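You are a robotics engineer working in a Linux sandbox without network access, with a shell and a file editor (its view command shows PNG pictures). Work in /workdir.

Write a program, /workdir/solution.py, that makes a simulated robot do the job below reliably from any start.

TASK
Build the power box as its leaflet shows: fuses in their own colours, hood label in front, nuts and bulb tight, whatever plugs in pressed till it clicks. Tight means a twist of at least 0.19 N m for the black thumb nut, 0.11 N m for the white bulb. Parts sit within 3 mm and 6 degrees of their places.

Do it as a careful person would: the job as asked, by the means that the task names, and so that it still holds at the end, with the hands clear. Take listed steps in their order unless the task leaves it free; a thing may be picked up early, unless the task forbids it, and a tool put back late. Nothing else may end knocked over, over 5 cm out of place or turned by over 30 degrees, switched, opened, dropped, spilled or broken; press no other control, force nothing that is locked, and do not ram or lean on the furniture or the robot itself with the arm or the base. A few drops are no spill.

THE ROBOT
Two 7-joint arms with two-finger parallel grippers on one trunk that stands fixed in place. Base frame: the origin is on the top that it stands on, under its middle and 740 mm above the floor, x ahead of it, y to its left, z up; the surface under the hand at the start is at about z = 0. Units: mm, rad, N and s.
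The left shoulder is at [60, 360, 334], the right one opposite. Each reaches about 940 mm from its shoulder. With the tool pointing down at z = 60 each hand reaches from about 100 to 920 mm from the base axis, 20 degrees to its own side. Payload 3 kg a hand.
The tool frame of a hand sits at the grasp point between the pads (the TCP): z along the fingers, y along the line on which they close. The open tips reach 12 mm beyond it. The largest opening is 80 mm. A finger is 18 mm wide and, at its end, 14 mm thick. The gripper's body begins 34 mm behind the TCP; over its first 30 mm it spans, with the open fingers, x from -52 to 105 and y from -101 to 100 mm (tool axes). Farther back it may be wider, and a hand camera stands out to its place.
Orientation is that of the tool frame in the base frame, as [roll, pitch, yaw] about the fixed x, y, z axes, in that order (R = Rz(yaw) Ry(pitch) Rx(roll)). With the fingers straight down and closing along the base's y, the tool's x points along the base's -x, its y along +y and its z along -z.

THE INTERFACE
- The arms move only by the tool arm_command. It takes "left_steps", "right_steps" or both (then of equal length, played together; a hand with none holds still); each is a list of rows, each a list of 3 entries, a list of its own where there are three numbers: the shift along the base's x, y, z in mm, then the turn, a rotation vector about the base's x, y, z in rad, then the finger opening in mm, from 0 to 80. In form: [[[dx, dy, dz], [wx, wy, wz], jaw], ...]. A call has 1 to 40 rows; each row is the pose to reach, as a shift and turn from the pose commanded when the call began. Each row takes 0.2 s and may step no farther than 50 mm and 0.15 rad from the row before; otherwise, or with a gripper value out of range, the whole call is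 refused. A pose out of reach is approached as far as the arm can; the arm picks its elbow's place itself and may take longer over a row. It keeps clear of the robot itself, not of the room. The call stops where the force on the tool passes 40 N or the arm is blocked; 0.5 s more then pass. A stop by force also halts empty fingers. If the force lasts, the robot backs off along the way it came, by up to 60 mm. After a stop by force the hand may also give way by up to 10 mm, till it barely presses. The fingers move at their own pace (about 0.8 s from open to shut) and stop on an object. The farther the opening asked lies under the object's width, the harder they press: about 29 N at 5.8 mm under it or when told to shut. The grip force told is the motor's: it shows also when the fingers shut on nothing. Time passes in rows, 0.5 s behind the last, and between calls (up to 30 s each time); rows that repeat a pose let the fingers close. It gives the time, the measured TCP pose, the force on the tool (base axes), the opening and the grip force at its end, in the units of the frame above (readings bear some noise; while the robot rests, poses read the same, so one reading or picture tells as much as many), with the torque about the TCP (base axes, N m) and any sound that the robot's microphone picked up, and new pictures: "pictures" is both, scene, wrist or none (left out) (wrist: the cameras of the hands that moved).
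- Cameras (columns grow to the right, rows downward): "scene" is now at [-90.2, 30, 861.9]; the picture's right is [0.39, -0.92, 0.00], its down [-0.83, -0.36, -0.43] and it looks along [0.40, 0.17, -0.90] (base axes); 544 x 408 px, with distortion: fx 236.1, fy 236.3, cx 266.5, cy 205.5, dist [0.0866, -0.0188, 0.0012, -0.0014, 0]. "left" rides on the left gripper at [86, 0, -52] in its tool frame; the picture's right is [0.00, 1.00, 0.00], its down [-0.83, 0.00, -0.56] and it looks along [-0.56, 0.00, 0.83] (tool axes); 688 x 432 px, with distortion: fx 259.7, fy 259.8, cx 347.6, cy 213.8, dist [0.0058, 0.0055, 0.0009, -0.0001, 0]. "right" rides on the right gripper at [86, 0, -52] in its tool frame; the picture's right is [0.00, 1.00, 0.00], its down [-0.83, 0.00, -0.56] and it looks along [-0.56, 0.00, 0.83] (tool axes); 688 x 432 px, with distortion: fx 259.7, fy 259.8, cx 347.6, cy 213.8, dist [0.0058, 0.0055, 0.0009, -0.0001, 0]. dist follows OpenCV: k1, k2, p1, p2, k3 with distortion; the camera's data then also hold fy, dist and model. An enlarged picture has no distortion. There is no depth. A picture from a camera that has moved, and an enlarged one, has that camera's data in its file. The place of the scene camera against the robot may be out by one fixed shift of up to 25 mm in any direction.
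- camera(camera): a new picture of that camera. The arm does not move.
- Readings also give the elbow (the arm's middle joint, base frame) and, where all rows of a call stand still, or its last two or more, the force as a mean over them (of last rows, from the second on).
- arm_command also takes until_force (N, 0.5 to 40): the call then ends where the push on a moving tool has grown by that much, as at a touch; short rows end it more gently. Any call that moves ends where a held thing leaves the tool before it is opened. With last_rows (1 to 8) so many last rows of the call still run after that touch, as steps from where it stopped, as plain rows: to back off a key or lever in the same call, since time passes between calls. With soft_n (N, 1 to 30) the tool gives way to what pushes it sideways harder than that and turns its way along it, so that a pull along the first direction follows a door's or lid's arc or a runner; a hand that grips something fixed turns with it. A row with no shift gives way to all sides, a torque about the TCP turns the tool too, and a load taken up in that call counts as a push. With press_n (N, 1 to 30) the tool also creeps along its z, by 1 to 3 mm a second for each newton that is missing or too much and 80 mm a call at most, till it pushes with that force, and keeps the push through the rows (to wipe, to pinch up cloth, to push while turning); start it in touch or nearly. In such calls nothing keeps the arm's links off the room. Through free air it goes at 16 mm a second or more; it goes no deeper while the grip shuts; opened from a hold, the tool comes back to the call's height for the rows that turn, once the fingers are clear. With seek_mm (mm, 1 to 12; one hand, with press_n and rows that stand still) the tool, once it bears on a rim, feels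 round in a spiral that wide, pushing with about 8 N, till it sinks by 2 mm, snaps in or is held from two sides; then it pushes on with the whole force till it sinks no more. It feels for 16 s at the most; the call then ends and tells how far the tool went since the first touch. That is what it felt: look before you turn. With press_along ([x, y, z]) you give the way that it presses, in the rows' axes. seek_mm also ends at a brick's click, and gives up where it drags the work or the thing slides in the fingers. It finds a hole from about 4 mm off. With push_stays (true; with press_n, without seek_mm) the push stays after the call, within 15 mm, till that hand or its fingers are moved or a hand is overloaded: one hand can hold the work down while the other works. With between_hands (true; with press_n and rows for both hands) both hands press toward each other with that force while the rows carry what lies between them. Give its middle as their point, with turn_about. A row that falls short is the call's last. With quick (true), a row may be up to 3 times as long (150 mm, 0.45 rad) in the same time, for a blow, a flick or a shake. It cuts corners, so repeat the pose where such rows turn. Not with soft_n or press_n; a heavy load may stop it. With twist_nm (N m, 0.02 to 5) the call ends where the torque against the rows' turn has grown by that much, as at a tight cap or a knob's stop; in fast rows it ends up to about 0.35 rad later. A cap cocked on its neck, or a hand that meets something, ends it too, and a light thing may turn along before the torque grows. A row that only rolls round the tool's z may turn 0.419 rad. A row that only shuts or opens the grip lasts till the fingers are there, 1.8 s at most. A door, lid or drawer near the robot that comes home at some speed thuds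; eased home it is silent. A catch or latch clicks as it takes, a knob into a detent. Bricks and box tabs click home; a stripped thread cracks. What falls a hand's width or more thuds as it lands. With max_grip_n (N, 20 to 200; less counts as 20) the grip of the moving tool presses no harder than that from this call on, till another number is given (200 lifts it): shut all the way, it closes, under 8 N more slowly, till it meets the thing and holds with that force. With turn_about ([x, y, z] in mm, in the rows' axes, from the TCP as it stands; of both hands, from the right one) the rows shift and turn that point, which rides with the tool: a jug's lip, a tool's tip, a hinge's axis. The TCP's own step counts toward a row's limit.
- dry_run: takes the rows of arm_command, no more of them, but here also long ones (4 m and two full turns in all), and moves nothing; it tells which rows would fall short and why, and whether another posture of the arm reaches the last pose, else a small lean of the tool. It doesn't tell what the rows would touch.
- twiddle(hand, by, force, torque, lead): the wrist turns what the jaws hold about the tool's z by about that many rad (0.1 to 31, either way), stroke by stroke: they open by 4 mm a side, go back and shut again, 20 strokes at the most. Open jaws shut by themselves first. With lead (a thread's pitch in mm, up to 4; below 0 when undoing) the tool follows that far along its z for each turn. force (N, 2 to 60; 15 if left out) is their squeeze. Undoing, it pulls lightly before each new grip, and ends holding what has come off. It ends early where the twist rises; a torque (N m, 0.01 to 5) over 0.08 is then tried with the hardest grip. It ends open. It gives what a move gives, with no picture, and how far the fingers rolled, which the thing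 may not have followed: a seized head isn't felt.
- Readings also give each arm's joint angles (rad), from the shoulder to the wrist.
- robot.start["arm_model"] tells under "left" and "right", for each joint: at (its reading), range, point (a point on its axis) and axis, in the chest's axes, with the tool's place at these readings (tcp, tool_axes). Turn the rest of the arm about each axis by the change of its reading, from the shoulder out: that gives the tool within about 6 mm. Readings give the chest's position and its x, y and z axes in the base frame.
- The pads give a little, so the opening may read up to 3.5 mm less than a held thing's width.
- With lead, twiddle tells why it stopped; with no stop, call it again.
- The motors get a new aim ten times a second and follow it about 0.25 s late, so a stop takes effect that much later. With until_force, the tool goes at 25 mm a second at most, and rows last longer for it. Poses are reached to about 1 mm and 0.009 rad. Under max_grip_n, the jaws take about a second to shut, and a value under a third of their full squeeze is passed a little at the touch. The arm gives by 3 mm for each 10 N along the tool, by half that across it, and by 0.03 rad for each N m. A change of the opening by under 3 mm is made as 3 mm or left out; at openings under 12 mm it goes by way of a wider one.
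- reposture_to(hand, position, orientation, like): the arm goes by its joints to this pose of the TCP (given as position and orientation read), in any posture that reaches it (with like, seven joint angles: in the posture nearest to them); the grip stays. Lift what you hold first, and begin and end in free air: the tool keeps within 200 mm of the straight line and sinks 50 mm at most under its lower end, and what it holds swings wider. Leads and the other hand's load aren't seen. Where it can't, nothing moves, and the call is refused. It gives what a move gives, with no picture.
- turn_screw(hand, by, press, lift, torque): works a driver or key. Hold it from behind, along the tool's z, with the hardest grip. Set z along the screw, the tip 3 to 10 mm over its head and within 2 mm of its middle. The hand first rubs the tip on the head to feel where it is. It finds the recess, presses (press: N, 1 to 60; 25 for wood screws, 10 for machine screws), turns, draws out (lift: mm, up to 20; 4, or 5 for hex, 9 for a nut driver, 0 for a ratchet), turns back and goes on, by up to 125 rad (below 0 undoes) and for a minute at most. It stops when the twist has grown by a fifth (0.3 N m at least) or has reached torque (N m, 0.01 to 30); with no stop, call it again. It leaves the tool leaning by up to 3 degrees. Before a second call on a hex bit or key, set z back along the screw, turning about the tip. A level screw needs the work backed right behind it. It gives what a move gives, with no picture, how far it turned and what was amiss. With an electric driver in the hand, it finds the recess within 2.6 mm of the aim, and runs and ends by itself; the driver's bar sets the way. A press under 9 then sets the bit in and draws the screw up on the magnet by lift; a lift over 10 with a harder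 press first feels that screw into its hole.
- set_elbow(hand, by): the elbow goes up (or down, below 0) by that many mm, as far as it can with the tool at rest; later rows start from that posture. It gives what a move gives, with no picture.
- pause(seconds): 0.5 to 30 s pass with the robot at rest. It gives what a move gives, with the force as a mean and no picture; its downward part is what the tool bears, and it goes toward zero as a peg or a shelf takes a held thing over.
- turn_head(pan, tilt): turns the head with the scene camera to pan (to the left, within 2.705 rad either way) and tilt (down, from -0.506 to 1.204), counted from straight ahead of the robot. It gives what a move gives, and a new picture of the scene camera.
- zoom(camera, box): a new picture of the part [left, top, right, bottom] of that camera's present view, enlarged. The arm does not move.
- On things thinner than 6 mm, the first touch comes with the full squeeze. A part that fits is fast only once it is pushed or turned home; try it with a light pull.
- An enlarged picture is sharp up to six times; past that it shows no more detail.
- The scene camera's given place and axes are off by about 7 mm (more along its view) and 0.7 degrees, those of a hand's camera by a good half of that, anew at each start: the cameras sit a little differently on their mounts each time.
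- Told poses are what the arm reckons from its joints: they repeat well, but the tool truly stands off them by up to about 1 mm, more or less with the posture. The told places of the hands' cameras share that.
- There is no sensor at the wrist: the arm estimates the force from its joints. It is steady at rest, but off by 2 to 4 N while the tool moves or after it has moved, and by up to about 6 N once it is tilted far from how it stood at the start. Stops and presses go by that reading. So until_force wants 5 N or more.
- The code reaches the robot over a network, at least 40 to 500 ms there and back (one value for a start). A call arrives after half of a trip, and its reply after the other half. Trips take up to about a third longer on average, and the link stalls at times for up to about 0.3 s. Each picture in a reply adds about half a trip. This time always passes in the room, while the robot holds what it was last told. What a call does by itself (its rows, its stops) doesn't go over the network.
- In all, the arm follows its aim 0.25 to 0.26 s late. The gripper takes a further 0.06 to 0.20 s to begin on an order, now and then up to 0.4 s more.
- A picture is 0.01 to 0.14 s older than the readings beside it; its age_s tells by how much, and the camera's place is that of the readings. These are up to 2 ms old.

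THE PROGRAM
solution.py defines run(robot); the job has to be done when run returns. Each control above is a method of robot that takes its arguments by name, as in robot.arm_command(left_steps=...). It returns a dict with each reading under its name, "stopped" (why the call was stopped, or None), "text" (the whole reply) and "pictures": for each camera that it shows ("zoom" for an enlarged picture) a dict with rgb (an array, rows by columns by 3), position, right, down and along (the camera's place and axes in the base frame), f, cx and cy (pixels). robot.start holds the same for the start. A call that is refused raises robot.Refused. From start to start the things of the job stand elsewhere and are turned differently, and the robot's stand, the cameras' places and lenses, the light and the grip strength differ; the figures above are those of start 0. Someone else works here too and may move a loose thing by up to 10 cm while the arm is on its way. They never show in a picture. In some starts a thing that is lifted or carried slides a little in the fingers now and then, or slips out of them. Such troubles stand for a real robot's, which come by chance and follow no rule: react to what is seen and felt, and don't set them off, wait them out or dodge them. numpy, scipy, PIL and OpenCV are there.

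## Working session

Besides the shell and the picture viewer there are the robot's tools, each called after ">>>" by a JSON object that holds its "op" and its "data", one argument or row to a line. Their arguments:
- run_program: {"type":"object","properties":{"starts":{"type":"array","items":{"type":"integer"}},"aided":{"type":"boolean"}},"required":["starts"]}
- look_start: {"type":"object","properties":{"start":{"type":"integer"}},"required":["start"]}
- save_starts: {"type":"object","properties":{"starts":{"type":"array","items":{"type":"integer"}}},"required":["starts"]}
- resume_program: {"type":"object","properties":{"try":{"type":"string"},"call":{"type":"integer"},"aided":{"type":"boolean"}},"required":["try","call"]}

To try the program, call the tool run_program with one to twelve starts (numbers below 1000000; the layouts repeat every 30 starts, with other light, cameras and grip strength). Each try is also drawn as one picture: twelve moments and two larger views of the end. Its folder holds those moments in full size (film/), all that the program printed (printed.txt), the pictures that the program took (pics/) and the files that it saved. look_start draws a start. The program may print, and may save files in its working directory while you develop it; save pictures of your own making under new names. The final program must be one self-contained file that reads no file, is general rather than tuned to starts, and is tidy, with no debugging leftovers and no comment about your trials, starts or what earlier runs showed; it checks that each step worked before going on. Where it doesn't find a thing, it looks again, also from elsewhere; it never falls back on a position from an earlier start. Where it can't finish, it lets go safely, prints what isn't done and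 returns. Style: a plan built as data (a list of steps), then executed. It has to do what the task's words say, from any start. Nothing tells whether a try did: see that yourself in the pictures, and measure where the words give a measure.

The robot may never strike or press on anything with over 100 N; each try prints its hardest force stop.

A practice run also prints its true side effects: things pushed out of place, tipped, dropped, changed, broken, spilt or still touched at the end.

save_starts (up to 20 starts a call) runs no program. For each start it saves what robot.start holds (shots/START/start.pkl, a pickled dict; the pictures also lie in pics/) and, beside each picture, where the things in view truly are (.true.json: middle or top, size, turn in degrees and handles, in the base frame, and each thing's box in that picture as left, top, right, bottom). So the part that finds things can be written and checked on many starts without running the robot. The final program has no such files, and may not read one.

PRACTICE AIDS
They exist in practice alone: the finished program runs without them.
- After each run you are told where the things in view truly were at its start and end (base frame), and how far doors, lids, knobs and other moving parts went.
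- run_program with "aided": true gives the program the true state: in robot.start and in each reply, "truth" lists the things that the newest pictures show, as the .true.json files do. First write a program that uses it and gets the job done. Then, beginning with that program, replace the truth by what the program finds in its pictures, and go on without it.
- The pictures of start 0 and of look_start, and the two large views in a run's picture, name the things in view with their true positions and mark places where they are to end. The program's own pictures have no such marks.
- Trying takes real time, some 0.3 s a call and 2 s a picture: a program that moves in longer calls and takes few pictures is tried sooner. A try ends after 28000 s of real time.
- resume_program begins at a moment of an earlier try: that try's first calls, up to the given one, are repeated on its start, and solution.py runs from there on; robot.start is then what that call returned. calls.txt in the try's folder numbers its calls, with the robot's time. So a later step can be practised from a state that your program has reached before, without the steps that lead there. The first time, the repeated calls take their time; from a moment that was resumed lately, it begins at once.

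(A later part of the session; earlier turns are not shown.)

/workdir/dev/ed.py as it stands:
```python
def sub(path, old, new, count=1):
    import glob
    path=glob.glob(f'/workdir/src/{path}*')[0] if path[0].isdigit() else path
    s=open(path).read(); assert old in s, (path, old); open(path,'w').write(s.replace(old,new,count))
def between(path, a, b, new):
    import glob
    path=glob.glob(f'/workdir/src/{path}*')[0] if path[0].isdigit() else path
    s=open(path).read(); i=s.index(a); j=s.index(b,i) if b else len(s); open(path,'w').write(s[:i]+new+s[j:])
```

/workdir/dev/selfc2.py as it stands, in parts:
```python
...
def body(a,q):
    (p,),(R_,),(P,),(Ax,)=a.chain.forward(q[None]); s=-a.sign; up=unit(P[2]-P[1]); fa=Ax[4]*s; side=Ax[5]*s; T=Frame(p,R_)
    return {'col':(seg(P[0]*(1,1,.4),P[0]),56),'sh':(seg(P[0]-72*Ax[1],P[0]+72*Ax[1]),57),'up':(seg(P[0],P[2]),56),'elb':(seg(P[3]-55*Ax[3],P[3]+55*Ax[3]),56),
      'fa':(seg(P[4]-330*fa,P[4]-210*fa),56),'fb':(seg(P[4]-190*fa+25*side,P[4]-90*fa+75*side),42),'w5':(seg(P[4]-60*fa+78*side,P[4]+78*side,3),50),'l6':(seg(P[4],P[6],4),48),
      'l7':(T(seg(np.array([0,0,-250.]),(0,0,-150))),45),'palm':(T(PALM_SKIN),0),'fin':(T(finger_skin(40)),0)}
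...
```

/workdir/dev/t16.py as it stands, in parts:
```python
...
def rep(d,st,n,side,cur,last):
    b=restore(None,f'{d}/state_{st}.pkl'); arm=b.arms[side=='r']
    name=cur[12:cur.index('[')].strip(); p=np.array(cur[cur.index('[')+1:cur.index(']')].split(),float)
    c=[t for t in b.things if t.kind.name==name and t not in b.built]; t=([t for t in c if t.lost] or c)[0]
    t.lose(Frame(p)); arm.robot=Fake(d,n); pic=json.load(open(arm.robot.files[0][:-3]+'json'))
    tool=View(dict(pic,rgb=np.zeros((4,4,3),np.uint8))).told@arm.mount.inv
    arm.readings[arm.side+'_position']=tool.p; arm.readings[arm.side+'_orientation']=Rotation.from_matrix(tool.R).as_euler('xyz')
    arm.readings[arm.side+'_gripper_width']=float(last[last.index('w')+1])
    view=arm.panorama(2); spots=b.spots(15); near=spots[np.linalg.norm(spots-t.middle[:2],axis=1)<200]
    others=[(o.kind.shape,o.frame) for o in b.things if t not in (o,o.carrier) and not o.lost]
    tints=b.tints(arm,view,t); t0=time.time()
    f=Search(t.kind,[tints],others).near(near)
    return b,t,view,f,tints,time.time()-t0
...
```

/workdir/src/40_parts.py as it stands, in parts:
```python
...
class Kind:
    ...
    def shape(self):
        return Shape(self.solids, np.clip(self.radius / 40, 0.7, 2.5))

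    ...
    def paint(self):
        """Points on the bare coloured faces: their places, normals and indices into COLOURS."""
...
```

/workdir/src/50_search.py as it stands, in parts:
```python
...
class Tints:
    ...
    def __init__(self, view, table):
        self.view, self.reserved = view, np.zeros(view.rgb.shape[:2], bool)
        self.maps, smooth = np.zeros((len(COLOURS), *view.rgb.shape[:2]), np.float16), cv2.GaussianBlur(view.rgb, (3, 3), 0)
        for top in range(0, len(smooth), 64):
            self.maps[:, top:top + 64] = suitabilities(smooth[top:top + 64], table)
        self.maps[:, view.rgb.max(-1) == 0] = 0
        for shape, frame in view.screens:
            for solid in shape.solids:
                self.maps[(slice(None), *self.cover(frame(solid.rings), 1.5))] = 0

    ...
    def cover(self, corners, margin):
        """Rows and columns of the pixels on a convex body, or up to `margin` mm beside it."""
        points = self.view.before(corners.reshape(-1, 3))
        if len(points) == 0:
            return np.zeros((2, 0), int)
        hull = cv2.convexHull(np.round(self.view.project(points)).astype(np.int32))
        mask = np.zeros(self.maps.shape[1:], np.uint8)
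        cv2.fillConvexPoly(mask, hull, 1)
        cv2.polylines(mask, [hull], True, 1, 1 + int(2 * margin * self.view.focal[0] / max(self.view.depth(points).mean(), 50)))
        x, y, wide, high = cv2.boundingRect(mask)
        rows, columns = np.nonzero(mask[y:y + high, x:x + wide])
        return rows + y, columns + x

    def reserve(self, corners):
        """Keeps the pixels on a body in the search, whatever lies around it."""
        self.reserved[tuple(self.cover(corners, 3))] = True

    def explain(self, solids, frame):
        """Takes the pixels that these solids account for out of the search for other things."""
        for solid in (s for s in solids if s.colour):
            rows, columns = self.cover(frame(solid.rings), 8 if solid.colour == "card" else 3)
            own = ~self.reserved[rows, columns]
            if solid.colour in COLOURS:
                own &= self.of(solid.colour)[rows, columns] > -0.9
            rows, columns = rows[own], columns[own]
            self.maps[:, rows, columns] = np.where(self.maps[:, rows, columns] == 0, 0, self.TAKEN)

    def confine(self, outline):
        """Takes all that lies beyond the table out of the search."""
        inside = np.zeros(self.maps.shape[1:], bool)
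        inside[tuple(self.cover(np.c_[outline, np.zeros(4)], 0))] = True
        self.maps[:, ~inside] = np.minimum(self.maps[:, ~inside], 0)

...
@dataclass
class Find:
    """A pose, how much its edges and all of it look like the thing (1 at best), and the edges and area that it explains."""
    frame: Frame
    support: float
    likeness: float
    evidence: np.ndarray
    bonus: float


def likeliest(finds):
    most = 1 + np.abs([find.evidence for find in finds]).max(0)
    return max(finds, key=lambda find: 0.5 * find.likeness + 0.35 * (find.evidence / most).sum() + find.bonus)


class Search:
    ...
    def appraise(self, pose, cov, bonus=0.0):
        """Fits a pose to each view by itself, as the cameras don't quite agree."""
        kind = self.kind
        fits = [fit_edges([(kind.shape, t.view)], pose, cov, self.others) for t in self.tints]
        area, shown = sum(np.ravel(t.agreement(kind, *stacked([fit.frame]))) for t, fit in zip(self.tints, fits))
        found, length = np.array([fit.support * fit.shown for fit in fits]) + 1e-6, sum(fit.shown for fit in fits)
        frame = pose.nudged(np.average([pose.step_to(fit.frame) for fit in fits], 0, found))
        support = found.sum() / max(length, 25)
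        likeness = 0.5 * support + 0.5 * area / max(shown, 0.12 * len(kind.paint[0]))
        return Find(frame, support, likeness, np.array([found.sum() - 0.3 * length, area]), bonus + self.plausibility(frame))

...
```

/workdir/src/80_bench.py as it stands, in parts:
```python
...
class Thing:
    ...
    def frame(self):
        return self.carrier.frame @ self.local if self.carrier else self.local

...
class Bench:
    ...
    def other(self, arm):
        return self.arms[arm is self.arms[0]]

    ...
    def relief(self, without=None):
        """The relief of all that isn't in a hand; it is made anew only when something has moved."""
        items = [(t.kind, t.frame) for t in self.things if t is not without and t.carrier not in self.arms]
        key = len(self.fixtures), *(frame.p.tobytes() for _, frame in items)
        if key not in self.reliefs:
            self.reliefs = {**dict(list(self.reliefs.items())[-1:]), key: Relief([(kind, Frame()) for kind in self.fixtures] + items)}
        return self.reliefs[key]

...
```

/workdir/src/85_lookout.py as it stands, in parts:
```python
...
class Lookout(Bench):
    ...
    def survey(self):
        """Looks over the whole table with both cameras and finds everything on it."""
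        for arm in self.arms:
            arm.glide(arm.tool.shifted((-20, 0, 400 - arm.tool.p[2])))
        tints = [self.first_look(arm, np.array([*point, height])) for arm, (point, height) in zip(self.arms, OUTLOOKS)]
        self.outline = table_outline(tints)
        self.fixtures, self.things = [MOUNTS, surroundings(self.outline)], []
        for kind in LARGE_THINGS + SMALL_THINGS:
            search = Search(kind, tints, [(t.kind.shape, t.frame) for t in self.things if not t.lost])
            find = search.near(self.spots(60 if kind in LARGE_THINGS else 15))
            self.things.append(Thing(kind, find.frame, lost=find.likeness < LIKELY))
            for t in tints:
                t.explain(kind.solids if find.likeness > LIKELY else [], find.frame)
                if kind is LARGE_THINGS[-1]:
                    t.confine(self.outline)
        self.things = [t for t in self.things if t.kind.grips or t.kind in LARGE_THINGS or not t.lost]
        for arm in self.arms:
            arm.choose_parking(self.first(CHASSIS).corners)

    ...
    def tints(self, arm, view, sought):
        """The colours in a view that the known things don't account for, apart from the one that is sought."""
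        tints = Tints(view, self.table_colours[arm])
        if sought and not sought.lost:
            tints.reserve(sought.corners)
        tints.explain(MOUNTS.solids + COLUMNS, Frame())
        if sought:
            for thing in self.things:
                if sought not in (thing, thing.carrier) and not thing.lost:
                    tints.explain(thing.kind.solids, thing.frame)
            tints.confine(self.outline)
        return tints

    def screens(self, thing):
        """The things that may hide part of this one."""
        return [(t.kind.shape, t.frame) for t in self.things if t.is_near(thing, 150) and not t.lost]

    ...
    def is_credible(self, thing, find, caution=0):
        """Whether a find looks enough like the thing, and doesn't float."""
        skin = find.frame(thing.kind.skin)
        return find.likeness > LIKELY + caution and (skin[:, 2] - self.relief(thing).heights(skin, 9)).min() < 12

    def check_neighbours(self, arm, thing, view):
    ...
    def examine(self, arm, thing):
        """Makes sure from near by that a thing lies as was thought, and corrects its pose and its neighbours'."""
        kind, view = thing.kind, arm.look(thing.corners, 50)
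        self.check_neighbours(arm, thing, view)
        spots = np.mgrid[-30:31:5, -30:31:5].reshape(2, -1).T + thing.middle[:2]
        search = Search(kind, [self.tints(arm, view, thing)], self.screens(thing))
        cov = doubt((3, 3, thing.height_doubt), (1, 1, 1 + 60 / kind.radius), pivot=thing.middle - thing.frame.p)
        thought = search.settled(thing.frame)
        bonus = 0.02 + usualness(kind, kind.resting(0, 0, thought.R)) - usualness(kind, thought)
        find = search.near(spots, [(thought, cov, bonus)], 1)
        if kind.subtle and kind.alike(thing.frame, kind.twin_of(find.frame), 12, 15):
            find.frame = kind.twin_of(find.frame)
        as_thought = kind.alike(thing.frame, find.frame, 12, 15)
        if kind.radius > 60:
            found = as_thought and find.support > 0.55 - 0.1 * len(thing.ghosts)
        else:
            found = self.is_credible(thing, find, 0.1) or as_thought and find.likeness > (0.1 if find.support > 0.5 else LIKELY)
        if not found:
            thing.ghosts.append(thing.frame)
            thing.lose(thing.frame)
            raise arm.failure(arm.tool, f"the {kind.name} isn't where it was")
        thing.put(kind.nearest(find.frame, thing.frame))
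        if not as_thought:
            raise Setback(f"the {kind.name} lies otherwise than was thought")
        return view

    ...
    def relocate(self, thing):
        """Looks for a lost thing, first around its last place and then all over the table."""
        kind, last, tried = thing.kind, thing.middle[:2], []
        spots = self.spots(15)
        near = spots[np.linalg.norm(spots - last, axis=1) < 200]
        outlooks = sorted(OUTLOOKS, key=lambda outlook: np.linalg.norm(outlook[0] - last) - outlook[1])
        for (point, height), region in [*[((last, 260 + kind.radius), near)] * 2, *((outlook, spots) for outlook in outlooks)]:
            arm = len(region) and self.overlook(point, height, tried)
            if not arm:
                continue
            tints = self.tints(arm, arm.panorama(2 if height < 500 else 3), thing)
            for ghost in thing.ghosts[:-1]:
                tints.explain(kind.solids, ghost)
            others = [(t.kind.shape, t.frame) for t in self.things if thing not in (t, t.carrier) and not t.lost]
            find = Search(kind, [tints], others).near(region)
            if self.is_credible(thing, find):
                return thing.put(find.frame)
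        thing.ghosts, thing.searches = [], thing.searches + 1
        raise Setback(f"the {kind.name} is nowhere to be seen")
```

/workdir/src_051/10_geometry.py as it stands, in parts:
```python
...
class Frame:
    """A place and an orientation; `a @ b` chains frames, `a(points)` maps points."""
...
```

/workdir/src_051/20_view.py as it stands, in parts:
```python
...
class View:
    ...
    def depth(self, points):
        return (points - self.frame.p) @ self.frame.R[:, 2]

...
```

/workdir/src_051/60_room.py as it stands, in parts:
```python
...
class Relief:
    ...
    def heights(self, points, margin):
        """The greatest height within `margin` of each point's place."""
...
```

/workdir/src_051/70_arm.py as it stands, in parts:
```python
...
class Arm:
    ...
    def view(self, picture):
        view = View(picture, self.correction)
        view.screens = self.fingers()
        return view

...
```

View /workdir/dev/v/a.png

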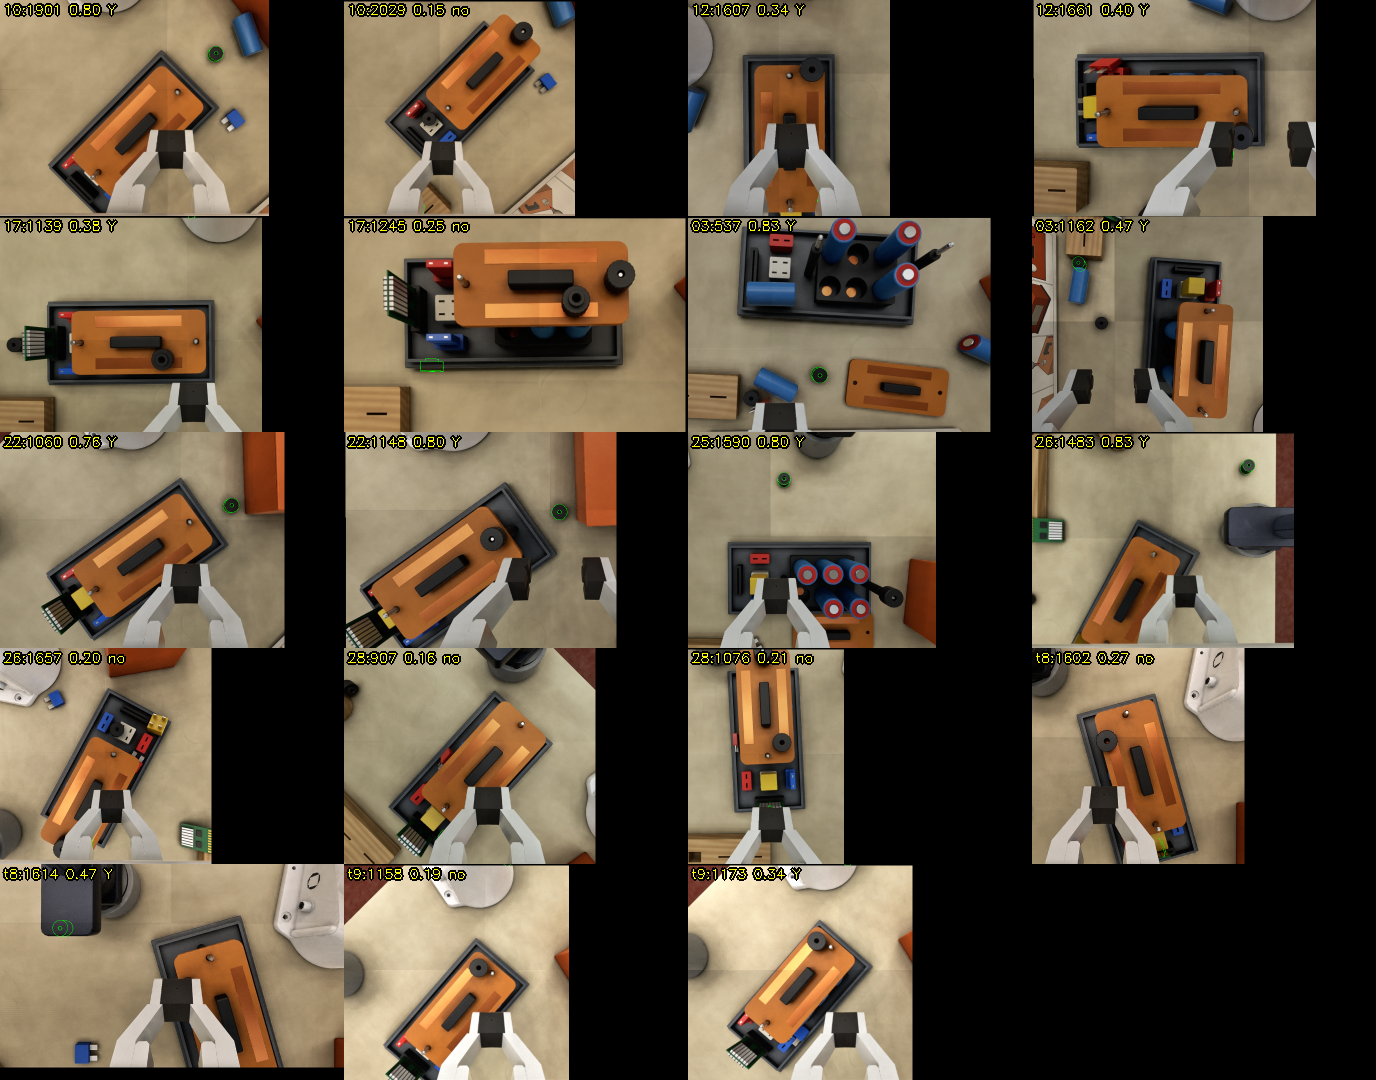

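```bash
cd /workdir/dev; grep -n "explain" ../src/*.py; grep -n -A14 "^COLOURS" ../src/*.py; cat > /tmp/e.py <<'E'
import sys; sys.path.insert(0,'/workdir/dev')
from ed import *
sub('50','''on a convex body, or up to `margin` mm beside it."""''','''on a convex body that is grown by `margin` mm."""''')
sub('50','''        cv2.polylines(mask, [hull], True, 1, 1 + int(2 * margin * self.view.focal[0] / max(self.view.depth(points).mean(), 50)))
''','''        pad = int(2 * abs(margin) * self.view.focal[0] / max(self.view.depth(points).mean(), 50))
        cv2.polylines(mask, [hull], True, int(margin >= 0), 1 + pad)
''')
between('50','    def explain(self','    def confine','''    def explain(self, items):
        """Takes the pixels that (solids, frame) pairs account for out of the search; a solid's top hides all that are lower."""
        bodies = [(frame(solid.rings).reshape(-1, 3), solid.colour) for solids, frame in items for solid in solids if solid.colour]
        spared = self.reserved.copy()
        for corners, colour in sorted(bodies, key=lambda body: -body[0][:, 2].max()):
            rows, columns = self.cover(corners, 8 if colour == "card" else 3)
            own = ~spared[rows, columns]
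            if colour in COLOURS:
                own &= self.of(colour)[rows, columns] > -0.9
            rows, columns = rows[own], columns[own]
            self.maps[:, rows, columns] = np.where(self.maps[:, rows, columns] == 0, 0, self.TAKEN)
            spared[tuple(self.cover(corners[corners[:, 2] > corners[:, 2].max() - 3], -3))] = True

''')
sub('85','''t.explain(kind.solids if find.likeness > LIKELY else [], find.frame)''','''t.explain([(kind.solids, find.frame)] if find.likeness > LIKELY else [])''')
sub('85','''        tints.explain(MOUNTS.solids + COLUMNS, Frame())
        if sought:
            for thing in self.things:
                if sought not in (thing, thing.carrier) and not thing.lost:
                    tints.explain(thing.kind.solids, thing.frame)
            tints.confine(self.outline)
''','''        tints.explain([(MOUNTS.solids + COLUMNS, Frame())])
        if sought:
            tints.explain([(thing.kind.solids, thing.frame) for thing in self.apart_from(sought)])
            tints.confine(self.outline)
''')
sub('85','''    def screens(self, thing):
''','''    def apart_from(self, thing):
        """The things whose places are known, but for this one and what is built into it."""
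        return [other for other in self.things if thing not in (other, other.carrier) and not other.lost]

    def screens(self, thing):
''')
sub('85','''            for ghost in thing.ghosts[:-1]:
                tints.explain(kind.solids, ghost)
            others = [(t.kind.shape, t.frame) for t in self.things if thing not in (t, t.carrier) and not t.lost]
''','''            tints.explain([(kind.solids, ghost) for ghost in thing.ghosts[:-1]])
            others = [(MOUNTS.shape, Frame()), *((other.kind.shape, other.frame) for other in self.apart_from(thing))]
''')
sub('85','''        """Whether a find looks enough like the thing, and doesn't float."""
        skin = find.frame(thing.kind.skin)
        return find.likeness > LIKELY + caution and (skin[:, 2] - self.relief(thing).heights(skin, 9)).min() < 12
''','''        """Whether a find looks enough like the thing, the more so the odder its pose, and doesn't float."""
        skin, oddness = find.frame(thing.kind.skin), max(0, -0.08 - find.bonus)
        floats = (skin[:, 2] - self.relief(thing).heights(skin, 9)).min() > 12
        return find.likeness > LIKELY + caution + oddness and find.support > 0.25 and not floats
''')
E
python /tmp/e.py; sed -i 's/others=\[(o.kind.shape,o.frame) for o in b.things if t not in (o,o.carrier) and not o.lost\]/others=[(MOUNTS.shape,Frame())]+[(o.kind.shape,o.frame) for o in b.apart_from(t)]/' t16.py;  time python t16.py thumb 2
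```

```text
../src/50_search.py:66:    def explain(self, solids, frame):
../src/50_search.py:134:    """A pose, how much its edges and all of it look like the thing (1 at best), and the edges and area that it explains."""
../src/85_lookout.py:39:                t.explain(kind.solids if find.likeness > LIKELY else [], find.frame)
../src/85_lookout.py:63:        tints.explain(MOUNTS.solids + COLUMNS, Frame())
../src/85_lookout.py:67:                    tints.explain(thing.kind.solids, thing.frame)
../src/85_lookout.py:163:                tints.explain(kind.solids, ghost)
../src/20_view.py:10:COLOURS = {
../src/20_view.py-11-    "table": ((-0.07, 0.06), (-0.07, 0.06), (-0.5, 0.5)), "wood": ((0.05, 0.26), (-0.45, -0.07), (-0.9, 1)),
../src/20_view.py-12-    "red": ((0.72, 9), (-0.4, 0.5), (-9, 9)), "orange": ((0.27, 1.0), (-9, -0.2), (-9, 9)),
../src/20_view.py-13-    "yellow": ((-0.2, 0.3), (-9, -0.42), (-1.1, 9)), "green": ((-9, -0.16), (-0.8, 0.12), (-9, -0.2)),
../src/20_view.py-14-    "blue": ((-9, -0.14), (0.3, 9), (-9, 9)), "white": ((-0.25, 0.08), (0.06, 0.36), (-0.4, 9)),
../src/20_view.py-15-    "dark": ((-0.25, 0.12), (0.02, 0.38), (-9, -0.38)), "steel": ((-0.25, 0.08), (0.06, 0.38), (-9, 9))}
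../src/20_view.py:16:COLOURS["print"] = COLOURS["white"]
../src/20_view.py-17-BLACK = ((-0.3, 0.3), (-0.3, 0.4), (-9, -1.15))
../src/20_view.py-18-
../src/20_view.py-19-
../src/20_view.py-20-class View:
../src/20_view.py-21-    """One picture without distortion, with its camera; `correction` is the camera's true frame within the told one."""
../src/20_view.py-22-
../src/20_view.py-23-    def __init__(self, picture, correction=Frame()):
../src/20_view.py-24-        self.rgb = np.ascontiguousarray(picture["rgb"])
../src/20_view.py-25-        u, _, vt = np.linalg.svd(np.array([picture["right"], picture["down"], picture["along"]], float).T)
../src/20_view.py-26-        self.told = Frame(picture["position"], u @ vt)
../src/20_view.py-27-        self.frame = self.told @ correction
../src/20_view.py-28-        self.focal = np.array([picture["f"], picture.get("fy", picture["f"])], float)
../src/20_view.py-29-        self.centre = np.array([picture["cx"], picture["cy"]], float)
../src/20_view.py-30-        self.size = np.array(self.rgb.shape[1::-1])
start10 1901 thumb nut [300.  386.5   0.1] [142.8   0.1   0.2] 0.80 s0.70 b0.08 True 1s
start10 2029 thumb nut [289.5 108.9  32.1] [25.2 -0.   0.1] 0.49 s0.68 b0.00 True 2s
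start12 1607 thumb nut [281.1 316.2  88.9] [28.6 -0.2 -0. ] 0.57 s0.70 b0.00 True 1s
start12 1661 thumb nut [280.2 317.4  89.1] [-78.3  -0.1  -0.3] 0.35 s0.62 b0.00 True 2s
start17 1139 thumb nut [333.2 278.1 105.2] [ -4.6  -0.  180. ] 0.73 s0.67 b0.00 True 1s
start17 1245 thumb nut [334.4 276.7 104.2] [-105.6   -0.   180. ] 0.68 s0.66 b0.00 True 1s
tart203 537 thumb nut [453.6 133.2   0.2] [132.7  -0.1  -0.1] 0.83 s0.72 b0.08 True 1s
tart203 1162 thumb nut [501.1  14.7   0.7] [3.3 0.4 2.4] 0.47 s0.51 b0.08 True 2s
start22 1060 thumb nut [309.  362.1   0.3] [149.1  -0.   -0.1] 0.76 s0.61 b0.08 True 1s
start22 1148 thumb nut [308.5 361.5  -0. ] [-3.7 -0.  -0. ] 0.80 s0.62 b0.08 True 1s
start25 1590 thumb nut [100.  -71.3   0.1] [-112.     0.2    0.5] 0.80 s0.71 b0.08 True 1s
start26 1483 thumb nut [  -0.8 -133.7   -0.1] [21.2 -0.3  0.3] 0.83 s0.74 b0.08 True 1s
start26 1657 thumb nut [248.  210.9  31.9] [80.   0.9  0.4] 0.41 s0.64 b0.00 True 2s
start28 907 thumb nut [ 22.9 -72.8   1.2] [119.    0.8   1.5] 0.22 s0.54 b0.08 False 2s
start28 1076 thumb nut [226.4 122.9  88.9] [-158.3   -0.1    0. ] 0.85 s0.77 b0.00 True 1s
_start8 1602 thumb nut [132.3 124.   88.6] [70.6 -0.  -0. ] 0.60 s0.77 b0.00 True 1s
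_start8 1614 thumb nut [ 56.9   9.3 109.9] [89.2 -0.1 89.9] 0.49 s0.34 b-0.08 True 2s
_start9 1158 thumb nut [208.6 221.6  89.5] [-125.7   -0.3   -0.2] 0.79 s0.67 b0.00 True 1s
_start9 1173 thumb nut [209.4 221.7  90.3] [-177.6    0.3    0.2] 0.75 s0.74 b0.00 True 1s
real	0m27.768s
user	0m28.037s
sys	0m0.299s
```

View /workdir/dev/v/a.png

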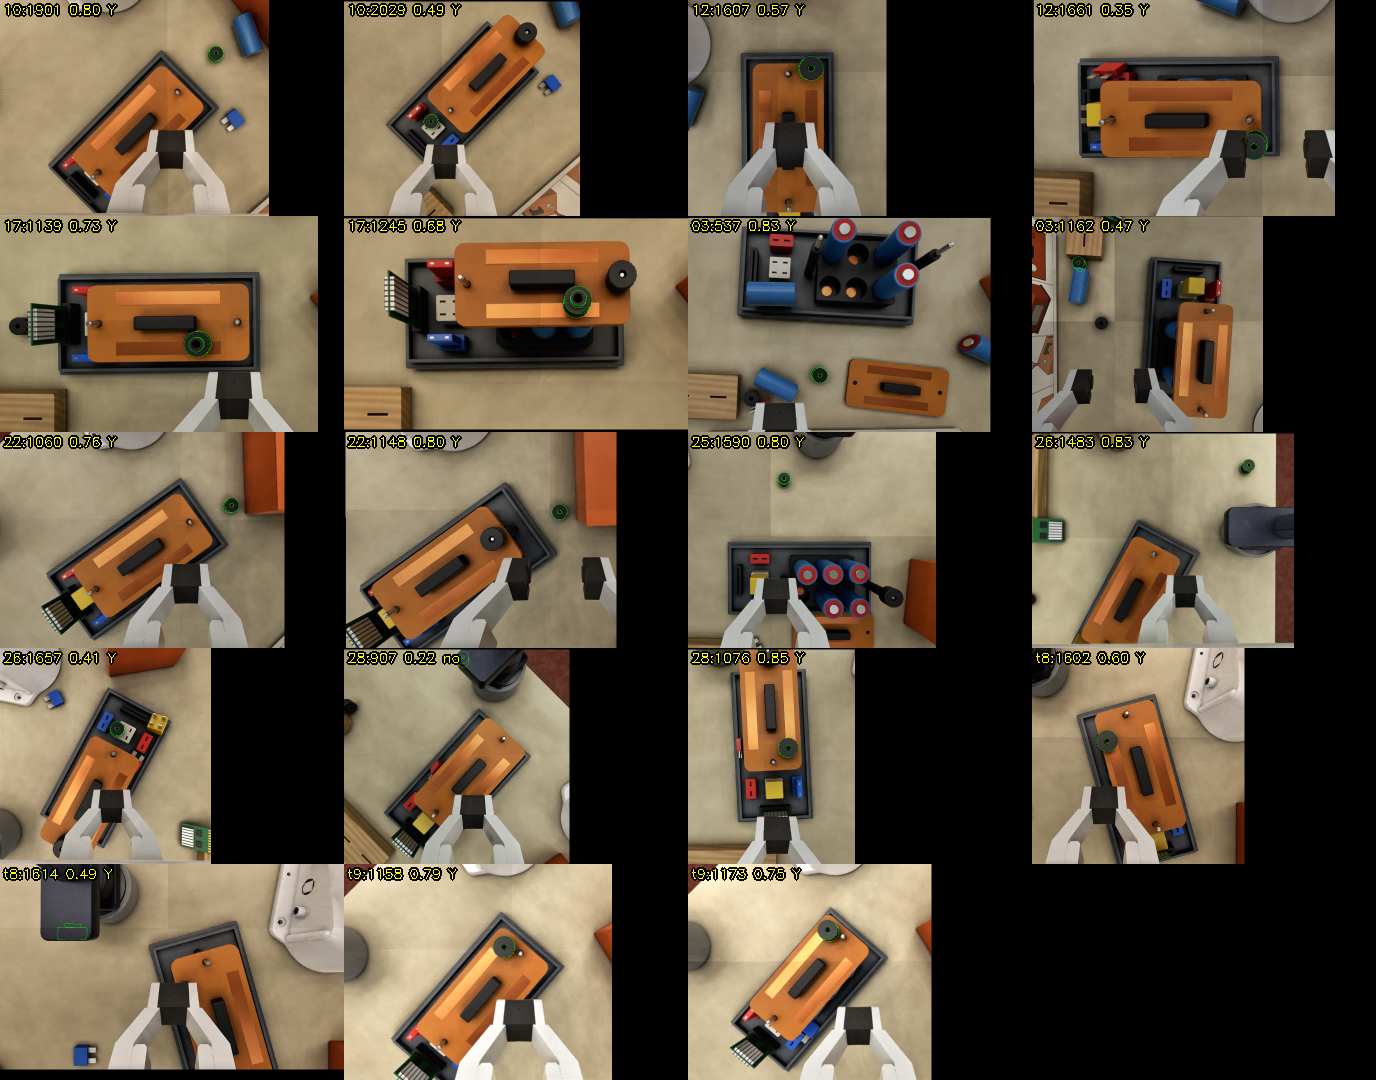

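```bash
cd /workdir/dev; time python t16.py 'red|blue|relay' 1 | cut -c1-100
```

```text
start10 629 red fuse [224.1   1.6   4.5] [67.7  0.  90. ] 0.83 s0.82 b-0.02 True 1s
start10 690 blue fuse [350.3 279.4   7.9] [141.7  -1.2  -2.3] 0.59 s0.43 b0.08 True 1s
start10 945 relay [26.5 45.9 48. ] [-4.5  0.   0. ] 0.00 s0.00 b0.00 False 2s
start12 870 relay [222.3  17.2  14. ] [-29.6  90.    0. ] 0.73 s0.54 b0.00 True 1s
start17 599 blue fuse [341.5 170.2  45. ] [ -0.1  88.8 101.6] 0.71 s0.42 b-0.08 True 1s
start17 871 relay [504.6 -22.8  -0.1] [45. -0. -0.] 0.24 s0.47 b0.08 False 2s
tart203 565 red fuse [507.8  18.1  17.8] [ -10.7   74.6 -117.3] 0.73 s0.55 b-0.10 True 1s
start22 773 blue fuse [365.3 113.2   4.5] [136.1   0.   90. ] 0.84 s0.78 b-0.03 True 1s
start22 857 relay [350.7 -88.3  14. ] [-90.3  90.   94.3] 0.80 s0.63 b-0.01 True 1s
start25 529 red fuse [333.3  58.1  33.3] [146.8   0.    0. ] 0.16 s0.00 b0.00 False 2s
start25 632 blue fuse [ 379.3 -141.9    4.5] [52.1  0.  90. ] 0.89 s0.78 b0.00 True 1s
start26 791 blue fuse [236.7 142.7  37. ] [-70.3  -0.   90. ] 0.65 s0.38 b-0.08 True 1s
start28 488 red fuse [230.8  71.9  81.7] [-68.1  -1.4   1.3] 0.33 s0.40 b0.00 False 2s
start28 575 blue fuse [301.5 105.9  38.7] [177.5   9.9  97.2] 0.72 s0.55 b-0.08 True 1s
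_start8 658 red fuse [371.8 131.8   4.5] [-57.7  -0.   90. ] 0.88 s0.83 b-0.03 True 1s
_start8 748 blue fuse [263.5 219.1  35.1] [16.1  0.  90. ] 0.84 s0.70 b0.00 True 1s
_start9 592 red fuse [127.6  35.8   4.5] [91.3 -0.  90. ] 0.86 s0.80 b0.00 True 1s
real	0m26.574s
user	0m26.529s
sys	0m0.306s
```

View /workdir/dev/v/a.png

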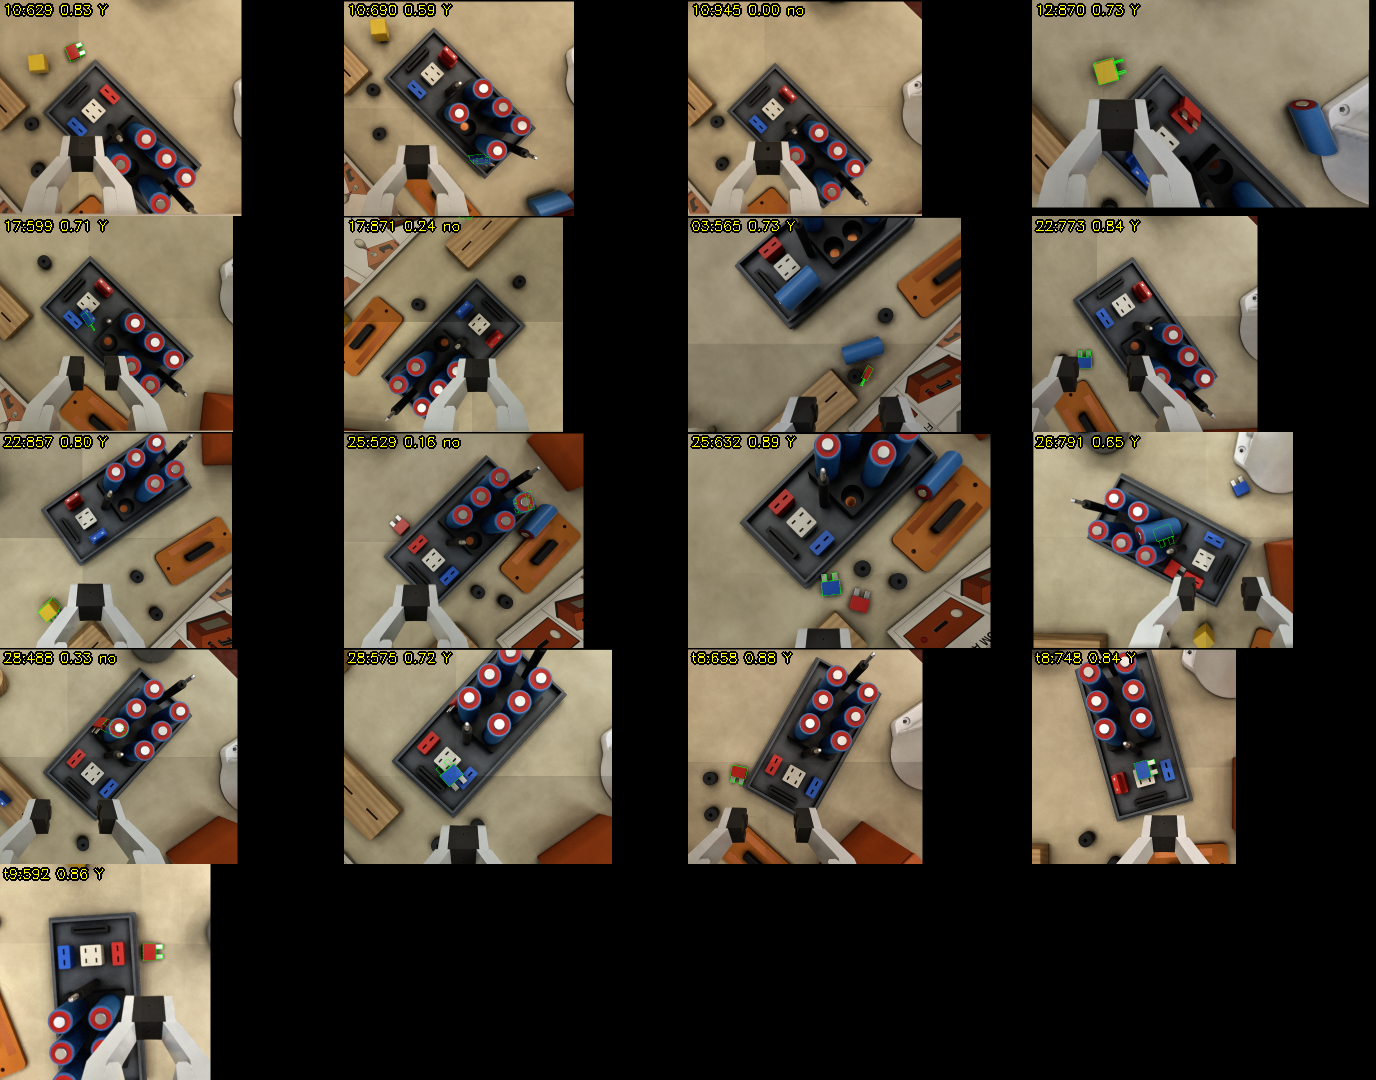

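```bash
cd /workdir/dev; cat > /tmp/e.py <<'E'
import sys; sys.path.insert(0,'/workdir/dev')
from ed import *
between('50','    def explain(self','    def confine','''    def explain(self, items):
        """Takes the pixels that (solids, frame) pairs account for out of the search; a solid's top hides all that are lower."""
        bodies = [(frame(solid.rings).reshape(-1, 3), solid.colour) for solids, frame in items for solid in solids if solid.colour]
        for corners, colour in sorted(bodies, key=lambda body: -body[0][:, 2].max()):
            top, (rows, columns) = corners[:, 2].max(), self.cover(corners, 8 if colour == "card" else 3)
            own = self.lids[rows, columns] < top + 3
            if colour in COLOURS:
                own &= self.of(colour)[rows, columns] > -0.9
            rows, columns = rows[own], columns[own]
            self.maps[:, rows, columns] = np.where(self.maps[:, rows, columns] == 0, 0, self.TAKEN)
            lid = tuple(self.cover(corners[corners[:, 2] > top - 3], -3))
            self.lids[lid] = np.maximum(self.lids[lid], top)

''')
sub('50','self.view, self.reserved = view, np.zeros(view.rgb.shape[:2], bool)','self.view, self.lids = view, np.zeros(view.rgb.shape[:2], np.float16)')
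sub('50','self.reserved[tuple(self.cover(corners, 3))] = True','self.lids[tuple(self.cover(corners, 3))] = np.inf')
E
python /tmp/e.py; python t16.py 'red' 1 | cut -c1-100;  time python t16.py 'charger|plug|bulb|contact' 1 | cut -c1-100
```

```text
start10 629 red fuse [224.2   1.6   4.5] [67.7  0.  90. ] 0.83 s0.82 b-0.02 True 1s
tart203 565 red fuse [507.8  18.1  17.8] [ -10.7   74.6 -117.3] 0.73 s0.55 b-0.10 True 1s
start25 529 red fuse [371.5  29.9  43.1] [175.2  35.1 153.9] 0.18 s0.36 b-0.08 False 2s
start28 488 red fuse [200.7  69.7  28.7] [-28.7  90.   33.1] 0.58 s0.43 b-0.24 True 1s
_start8 658 red fuse [371.8 131.8   4.5] [-57.7  -0.   90. ] 0.88 s0.83 b-0.03 True 1s
_start9 592 red fuse [127.6  35.7   4.5] [91.2  0.  90. ] 0.86 s0.81 b-0.00 True 1s
start10 1142 charger board [497.5  66.2  -0.1] [-89.9   0.4   1.1] 0.30 s0.60 b0.07 False 2s
start10 1715 contact plate [466.2 300.    0.1] [85.7 -0.2 -0.6] 0.76 s0.58 b0.07 True 0s
start10 2718 plug [124.2 202.   10.1] [-75.5   1.   87.5] 0.74 s0.61 b-0.32 True 1s
start10 2844 bulb [485.6  32.2   0. ] [34.8 -0.6  0. ] 0.15 s0.31 b0.08 False 1s
start12 1073 charger board [305.  132.9  37.1] [-98.7  11.9  89.7] 0.18 s0.37 b-0.03 False 1s
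start17 950 charger board [143.5 138.4   1. ] [-94.1  84.   -0. ] 0.47 s0.58 b-0.04 True 2s
start17 1073 contact plate [221.8 247.8  13.3] [-88.6  -0.3  18.6] 0.79 s0.71 b-0.08 True 0s
start17 1470 plug [283.6 101.2 120. ] [-18.2   0.7   0.3] 0.73 s0.53 b0.00 True 1s
tart203 825 charger board [228.6 -59.7   1. ] [80.5 84.   0. ] 0.46 s0.57 b-0.01 True 2s
tart203 1124 contact plate [289.  172.5  95. ] [86.3  7.8 -0.3] 0.73 s0.71 b-0.18 True 0s
tart203 1546 bulb [450.4 529.6   6.2] [-41.4  -0.   68. ] 0.24 s0.47 b0.00 False 1s
start22 221 contact plate [463.4 223.9   0.3] [76.7  0.2  0.1] 0.78 s0.58 b0.08 True 0s
start22 926 charger board [199.3 -59.6   1. ] [66. 84. -0.] 0.49 s0.56 b-0.01 True 2s
start25 783 charger board [ -37.6 -119.1    1. ] [-0.5 84.   0. ] 0.46 s0.92 b0.00 True 2s
start25 1299 contact plate [403.8  35.1   9. ] [93.5  0.1 15.1] 0.79 s0.67 b-0.15 True 1s
start26 1056 charger board [354.5 257.7   1. ] [60.9 84.  -0. ] 0.57 s0.66 b-0.00 True 1s
start26 1413 contact plate [189.3  64.3  96.9] [62.2  9.4  3.6] 0.81 s0.73 b-0.08 True 0s
start28 854 contact plate [139.7 111.3  95.1] [-177.9   -6.2   11.8] 0.78 s0.73 b-0.08 True 0s
_start8 946 charger board [ 87.8 213.8   5. ] [82.3 -1.4  0.2] 0.16 s0.35 b0.08 False 2s
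real	0m28.372s
user	0m28.252s
sys	0m0.354s
```

View /workdir/dev/v/a.png

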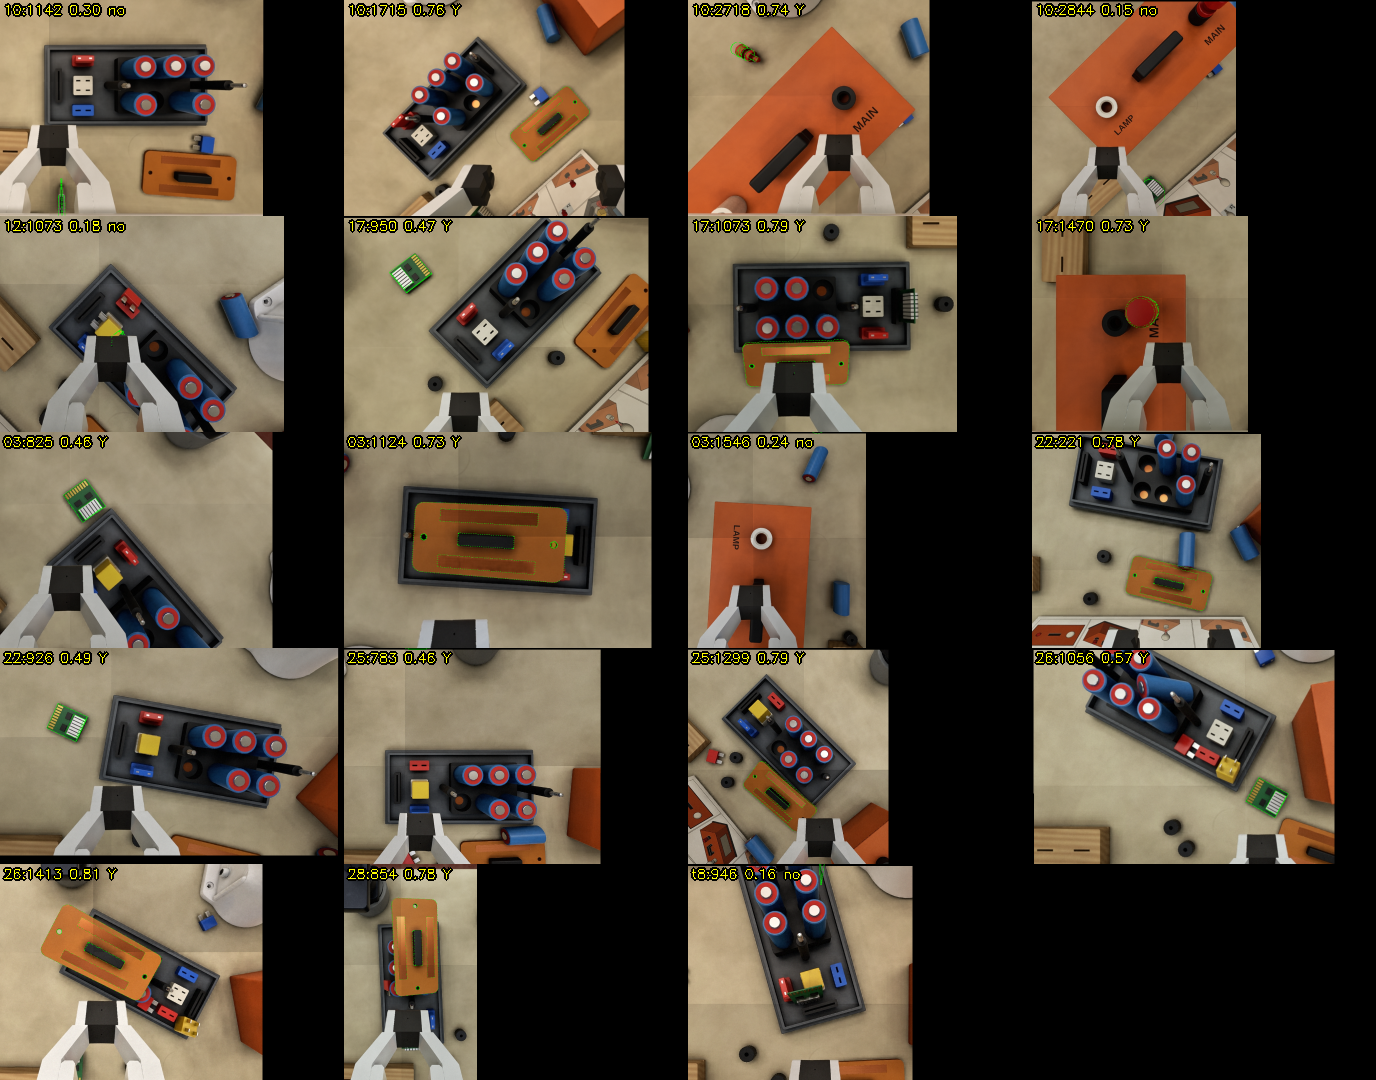

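```bash
cd /workdir/dev; cat > /tmp/e.py <<'E'
import sys; sys.path.insert(0,'/workdir/dev')
from ed import *
between('50','class Find:','def likeliest','''class Find:
    """A pose, how well its edges and its colours match the picture (1 at best), and the edges and area that it explains."""
    frame: Frame
    support: float
    match: float
    evidence: np.ndarray
    bonus: float

    @property
    def likeness(self):
        return (self.support + self.match) / 2


''')
sub('50','''        support = found.sum() / max(length, 25)
        likeness = 0.5 * support + 0.5 * area / max(shown, 0.12 * len(kind.paint[0]))
        return Find(frame, support, likeness, np''','''        support, match = found.sum() / max(length, 25), area / max(shown, 0.12 * len(kind.paint[0]))
        return Find(frame, support, match, np''')
sub('85','find.support > 0.25 and not floats','find.support > 0.25 and find.match > 0.05 and not floats')
sub('85','as_thought and find.likeness > (0.1 if find.support > 0.5 else LIKELY)','as_thought and find.likeness > (0.1 if find.support > 0.5 else LIKELY)')
E
python /tmp/e.py; time python t16.py 'cell' 3 | cut -c1-100
```

```text
start10 60 cell [287.2 463.3  16. ] [62.8  0.  90. ] 0.70 s0.53 b-0.01 True 1s
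start10 179 cell [287.8 229.3  32.7] [0.7 0.4 0.3] 0.58 s0.58 b0.00 True 1s
start10 285 cell [275.6 182.   48.4] [87.  -1.9 90. ] 0.87 s0.77 b0.00 True 1s
start12 63 cell [112.4 289.1  16. ] [-21.5  -0.   90. ] 0.80 s0.70 b-0.00 True 1s
start12 84 cell [303.2   6.9   1.9] [74.6 -0.2  3.4] 0.66 s0.72 b0.08 True 1s
start12 194 cell [402.7 224.4  22.1] [-166.3    2.4   90. ] 0.81 s0.72 b0.00 True 1s
start17 208 cell [113.4  70.8  60. ] [-60.8   3.  139. ] 0.46 s0.91 b-0.08 False 2s
start17 308 cell [ 101.7 -286.3   14. ] [-118.3    0.1   -0. ] -0.10 s0.09 b0.08 False 3s
start17 338 cell [ 25.3 422.   86.8] [104.4   0.5  58.1] 0.46 s0.93 b-0.09 False 2s
tart203 59 cell [284.3 241.7  33.2] [-26.9  -0.    0.2] 0.64 s0.72 b0.00 True 1s
tart203 115 cell [339.1 184.   35.1] [-143.7   -0.7    5.3] 0.64 s0.66 b-0.08 True 1s
tart203 231 cell [276.2 163.2  48.7] [-58.8  -0.3 -90. ] 0.83 s0.71 b-0.08 True 1s
start22 92 cell [408.5 390.7  16. ] [-62.9   0.   90. ] 0.60 s0.47 b-0.00 True 1s
start22 203 cell [364.4 263.   16. ] [-92.4  -0.1 -90. ] 0.74 s0.53 b0.00 True 1s
start22 239 cell [364.  261.9  16. ] [86.2  0.  90. ] 0.72 s0.51 b0.00 True 1s
start25 224 cell [306.2 -48.5  14. ] [169.6   0.    0. ] 0.57 s0.43 b0.08 True 1s
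start26 60 cell [35.9 41.7 16. ] [-159.5    0.    90. ] 0.84 s0.79 b-0.03 True 1s
start26 124 cell [ 58.8 150.3  16. ] [-6.2 -0.  90. ] 0.75 s0.60 b-0.01 True 1s
start26 217 cell [403.4  61.4  16. ] [-157.6   -0.    90. ] 0.80 s0.64 b-0.03 True 1s
start28 88 cell [135.9 -14.4  16. ] [-63.5  -0.   90. ] 0.59 s0.56 b-0.01 True 1s
start28 253 cell [200.9 111.5  32.4] [-21.1   0.    0.1] 0.68 s0.70 b0.00 True 1s
_start8 66 cell [154.7 -29.5  16. ] [-174.2   -0.    90. ] 0.67 s0.54 b-0.01 True 1s
_start8 84 cell [312.3 -50.    1.8] [132.5   0.1   2.4] 0.66 s0.69 b0.08 True 1s
_start8 198 cell [119.7 -34.4  16. ] [-172.1   -0.    90. ] 0.68 s0.57 b-0.01 True 1s
_start9 59 cell [ 21.7 130.8  17.1] [116.1  -0.1  92.3] 0.68 s0.56 b-0.30 True 1s
_start9 118 cell [260.8 168.5  49.3] [-39.3   0.   90. ] 0.80 s0.63 b0.00 True 1s
_start9 129 cell [260.5 169.9  49. ] [-39.1   3.1  90. ] 0.82 s0.69 b0.00 True 1s
real	0m38.076s
user	0m37.902s
sys	0m0.479s
```

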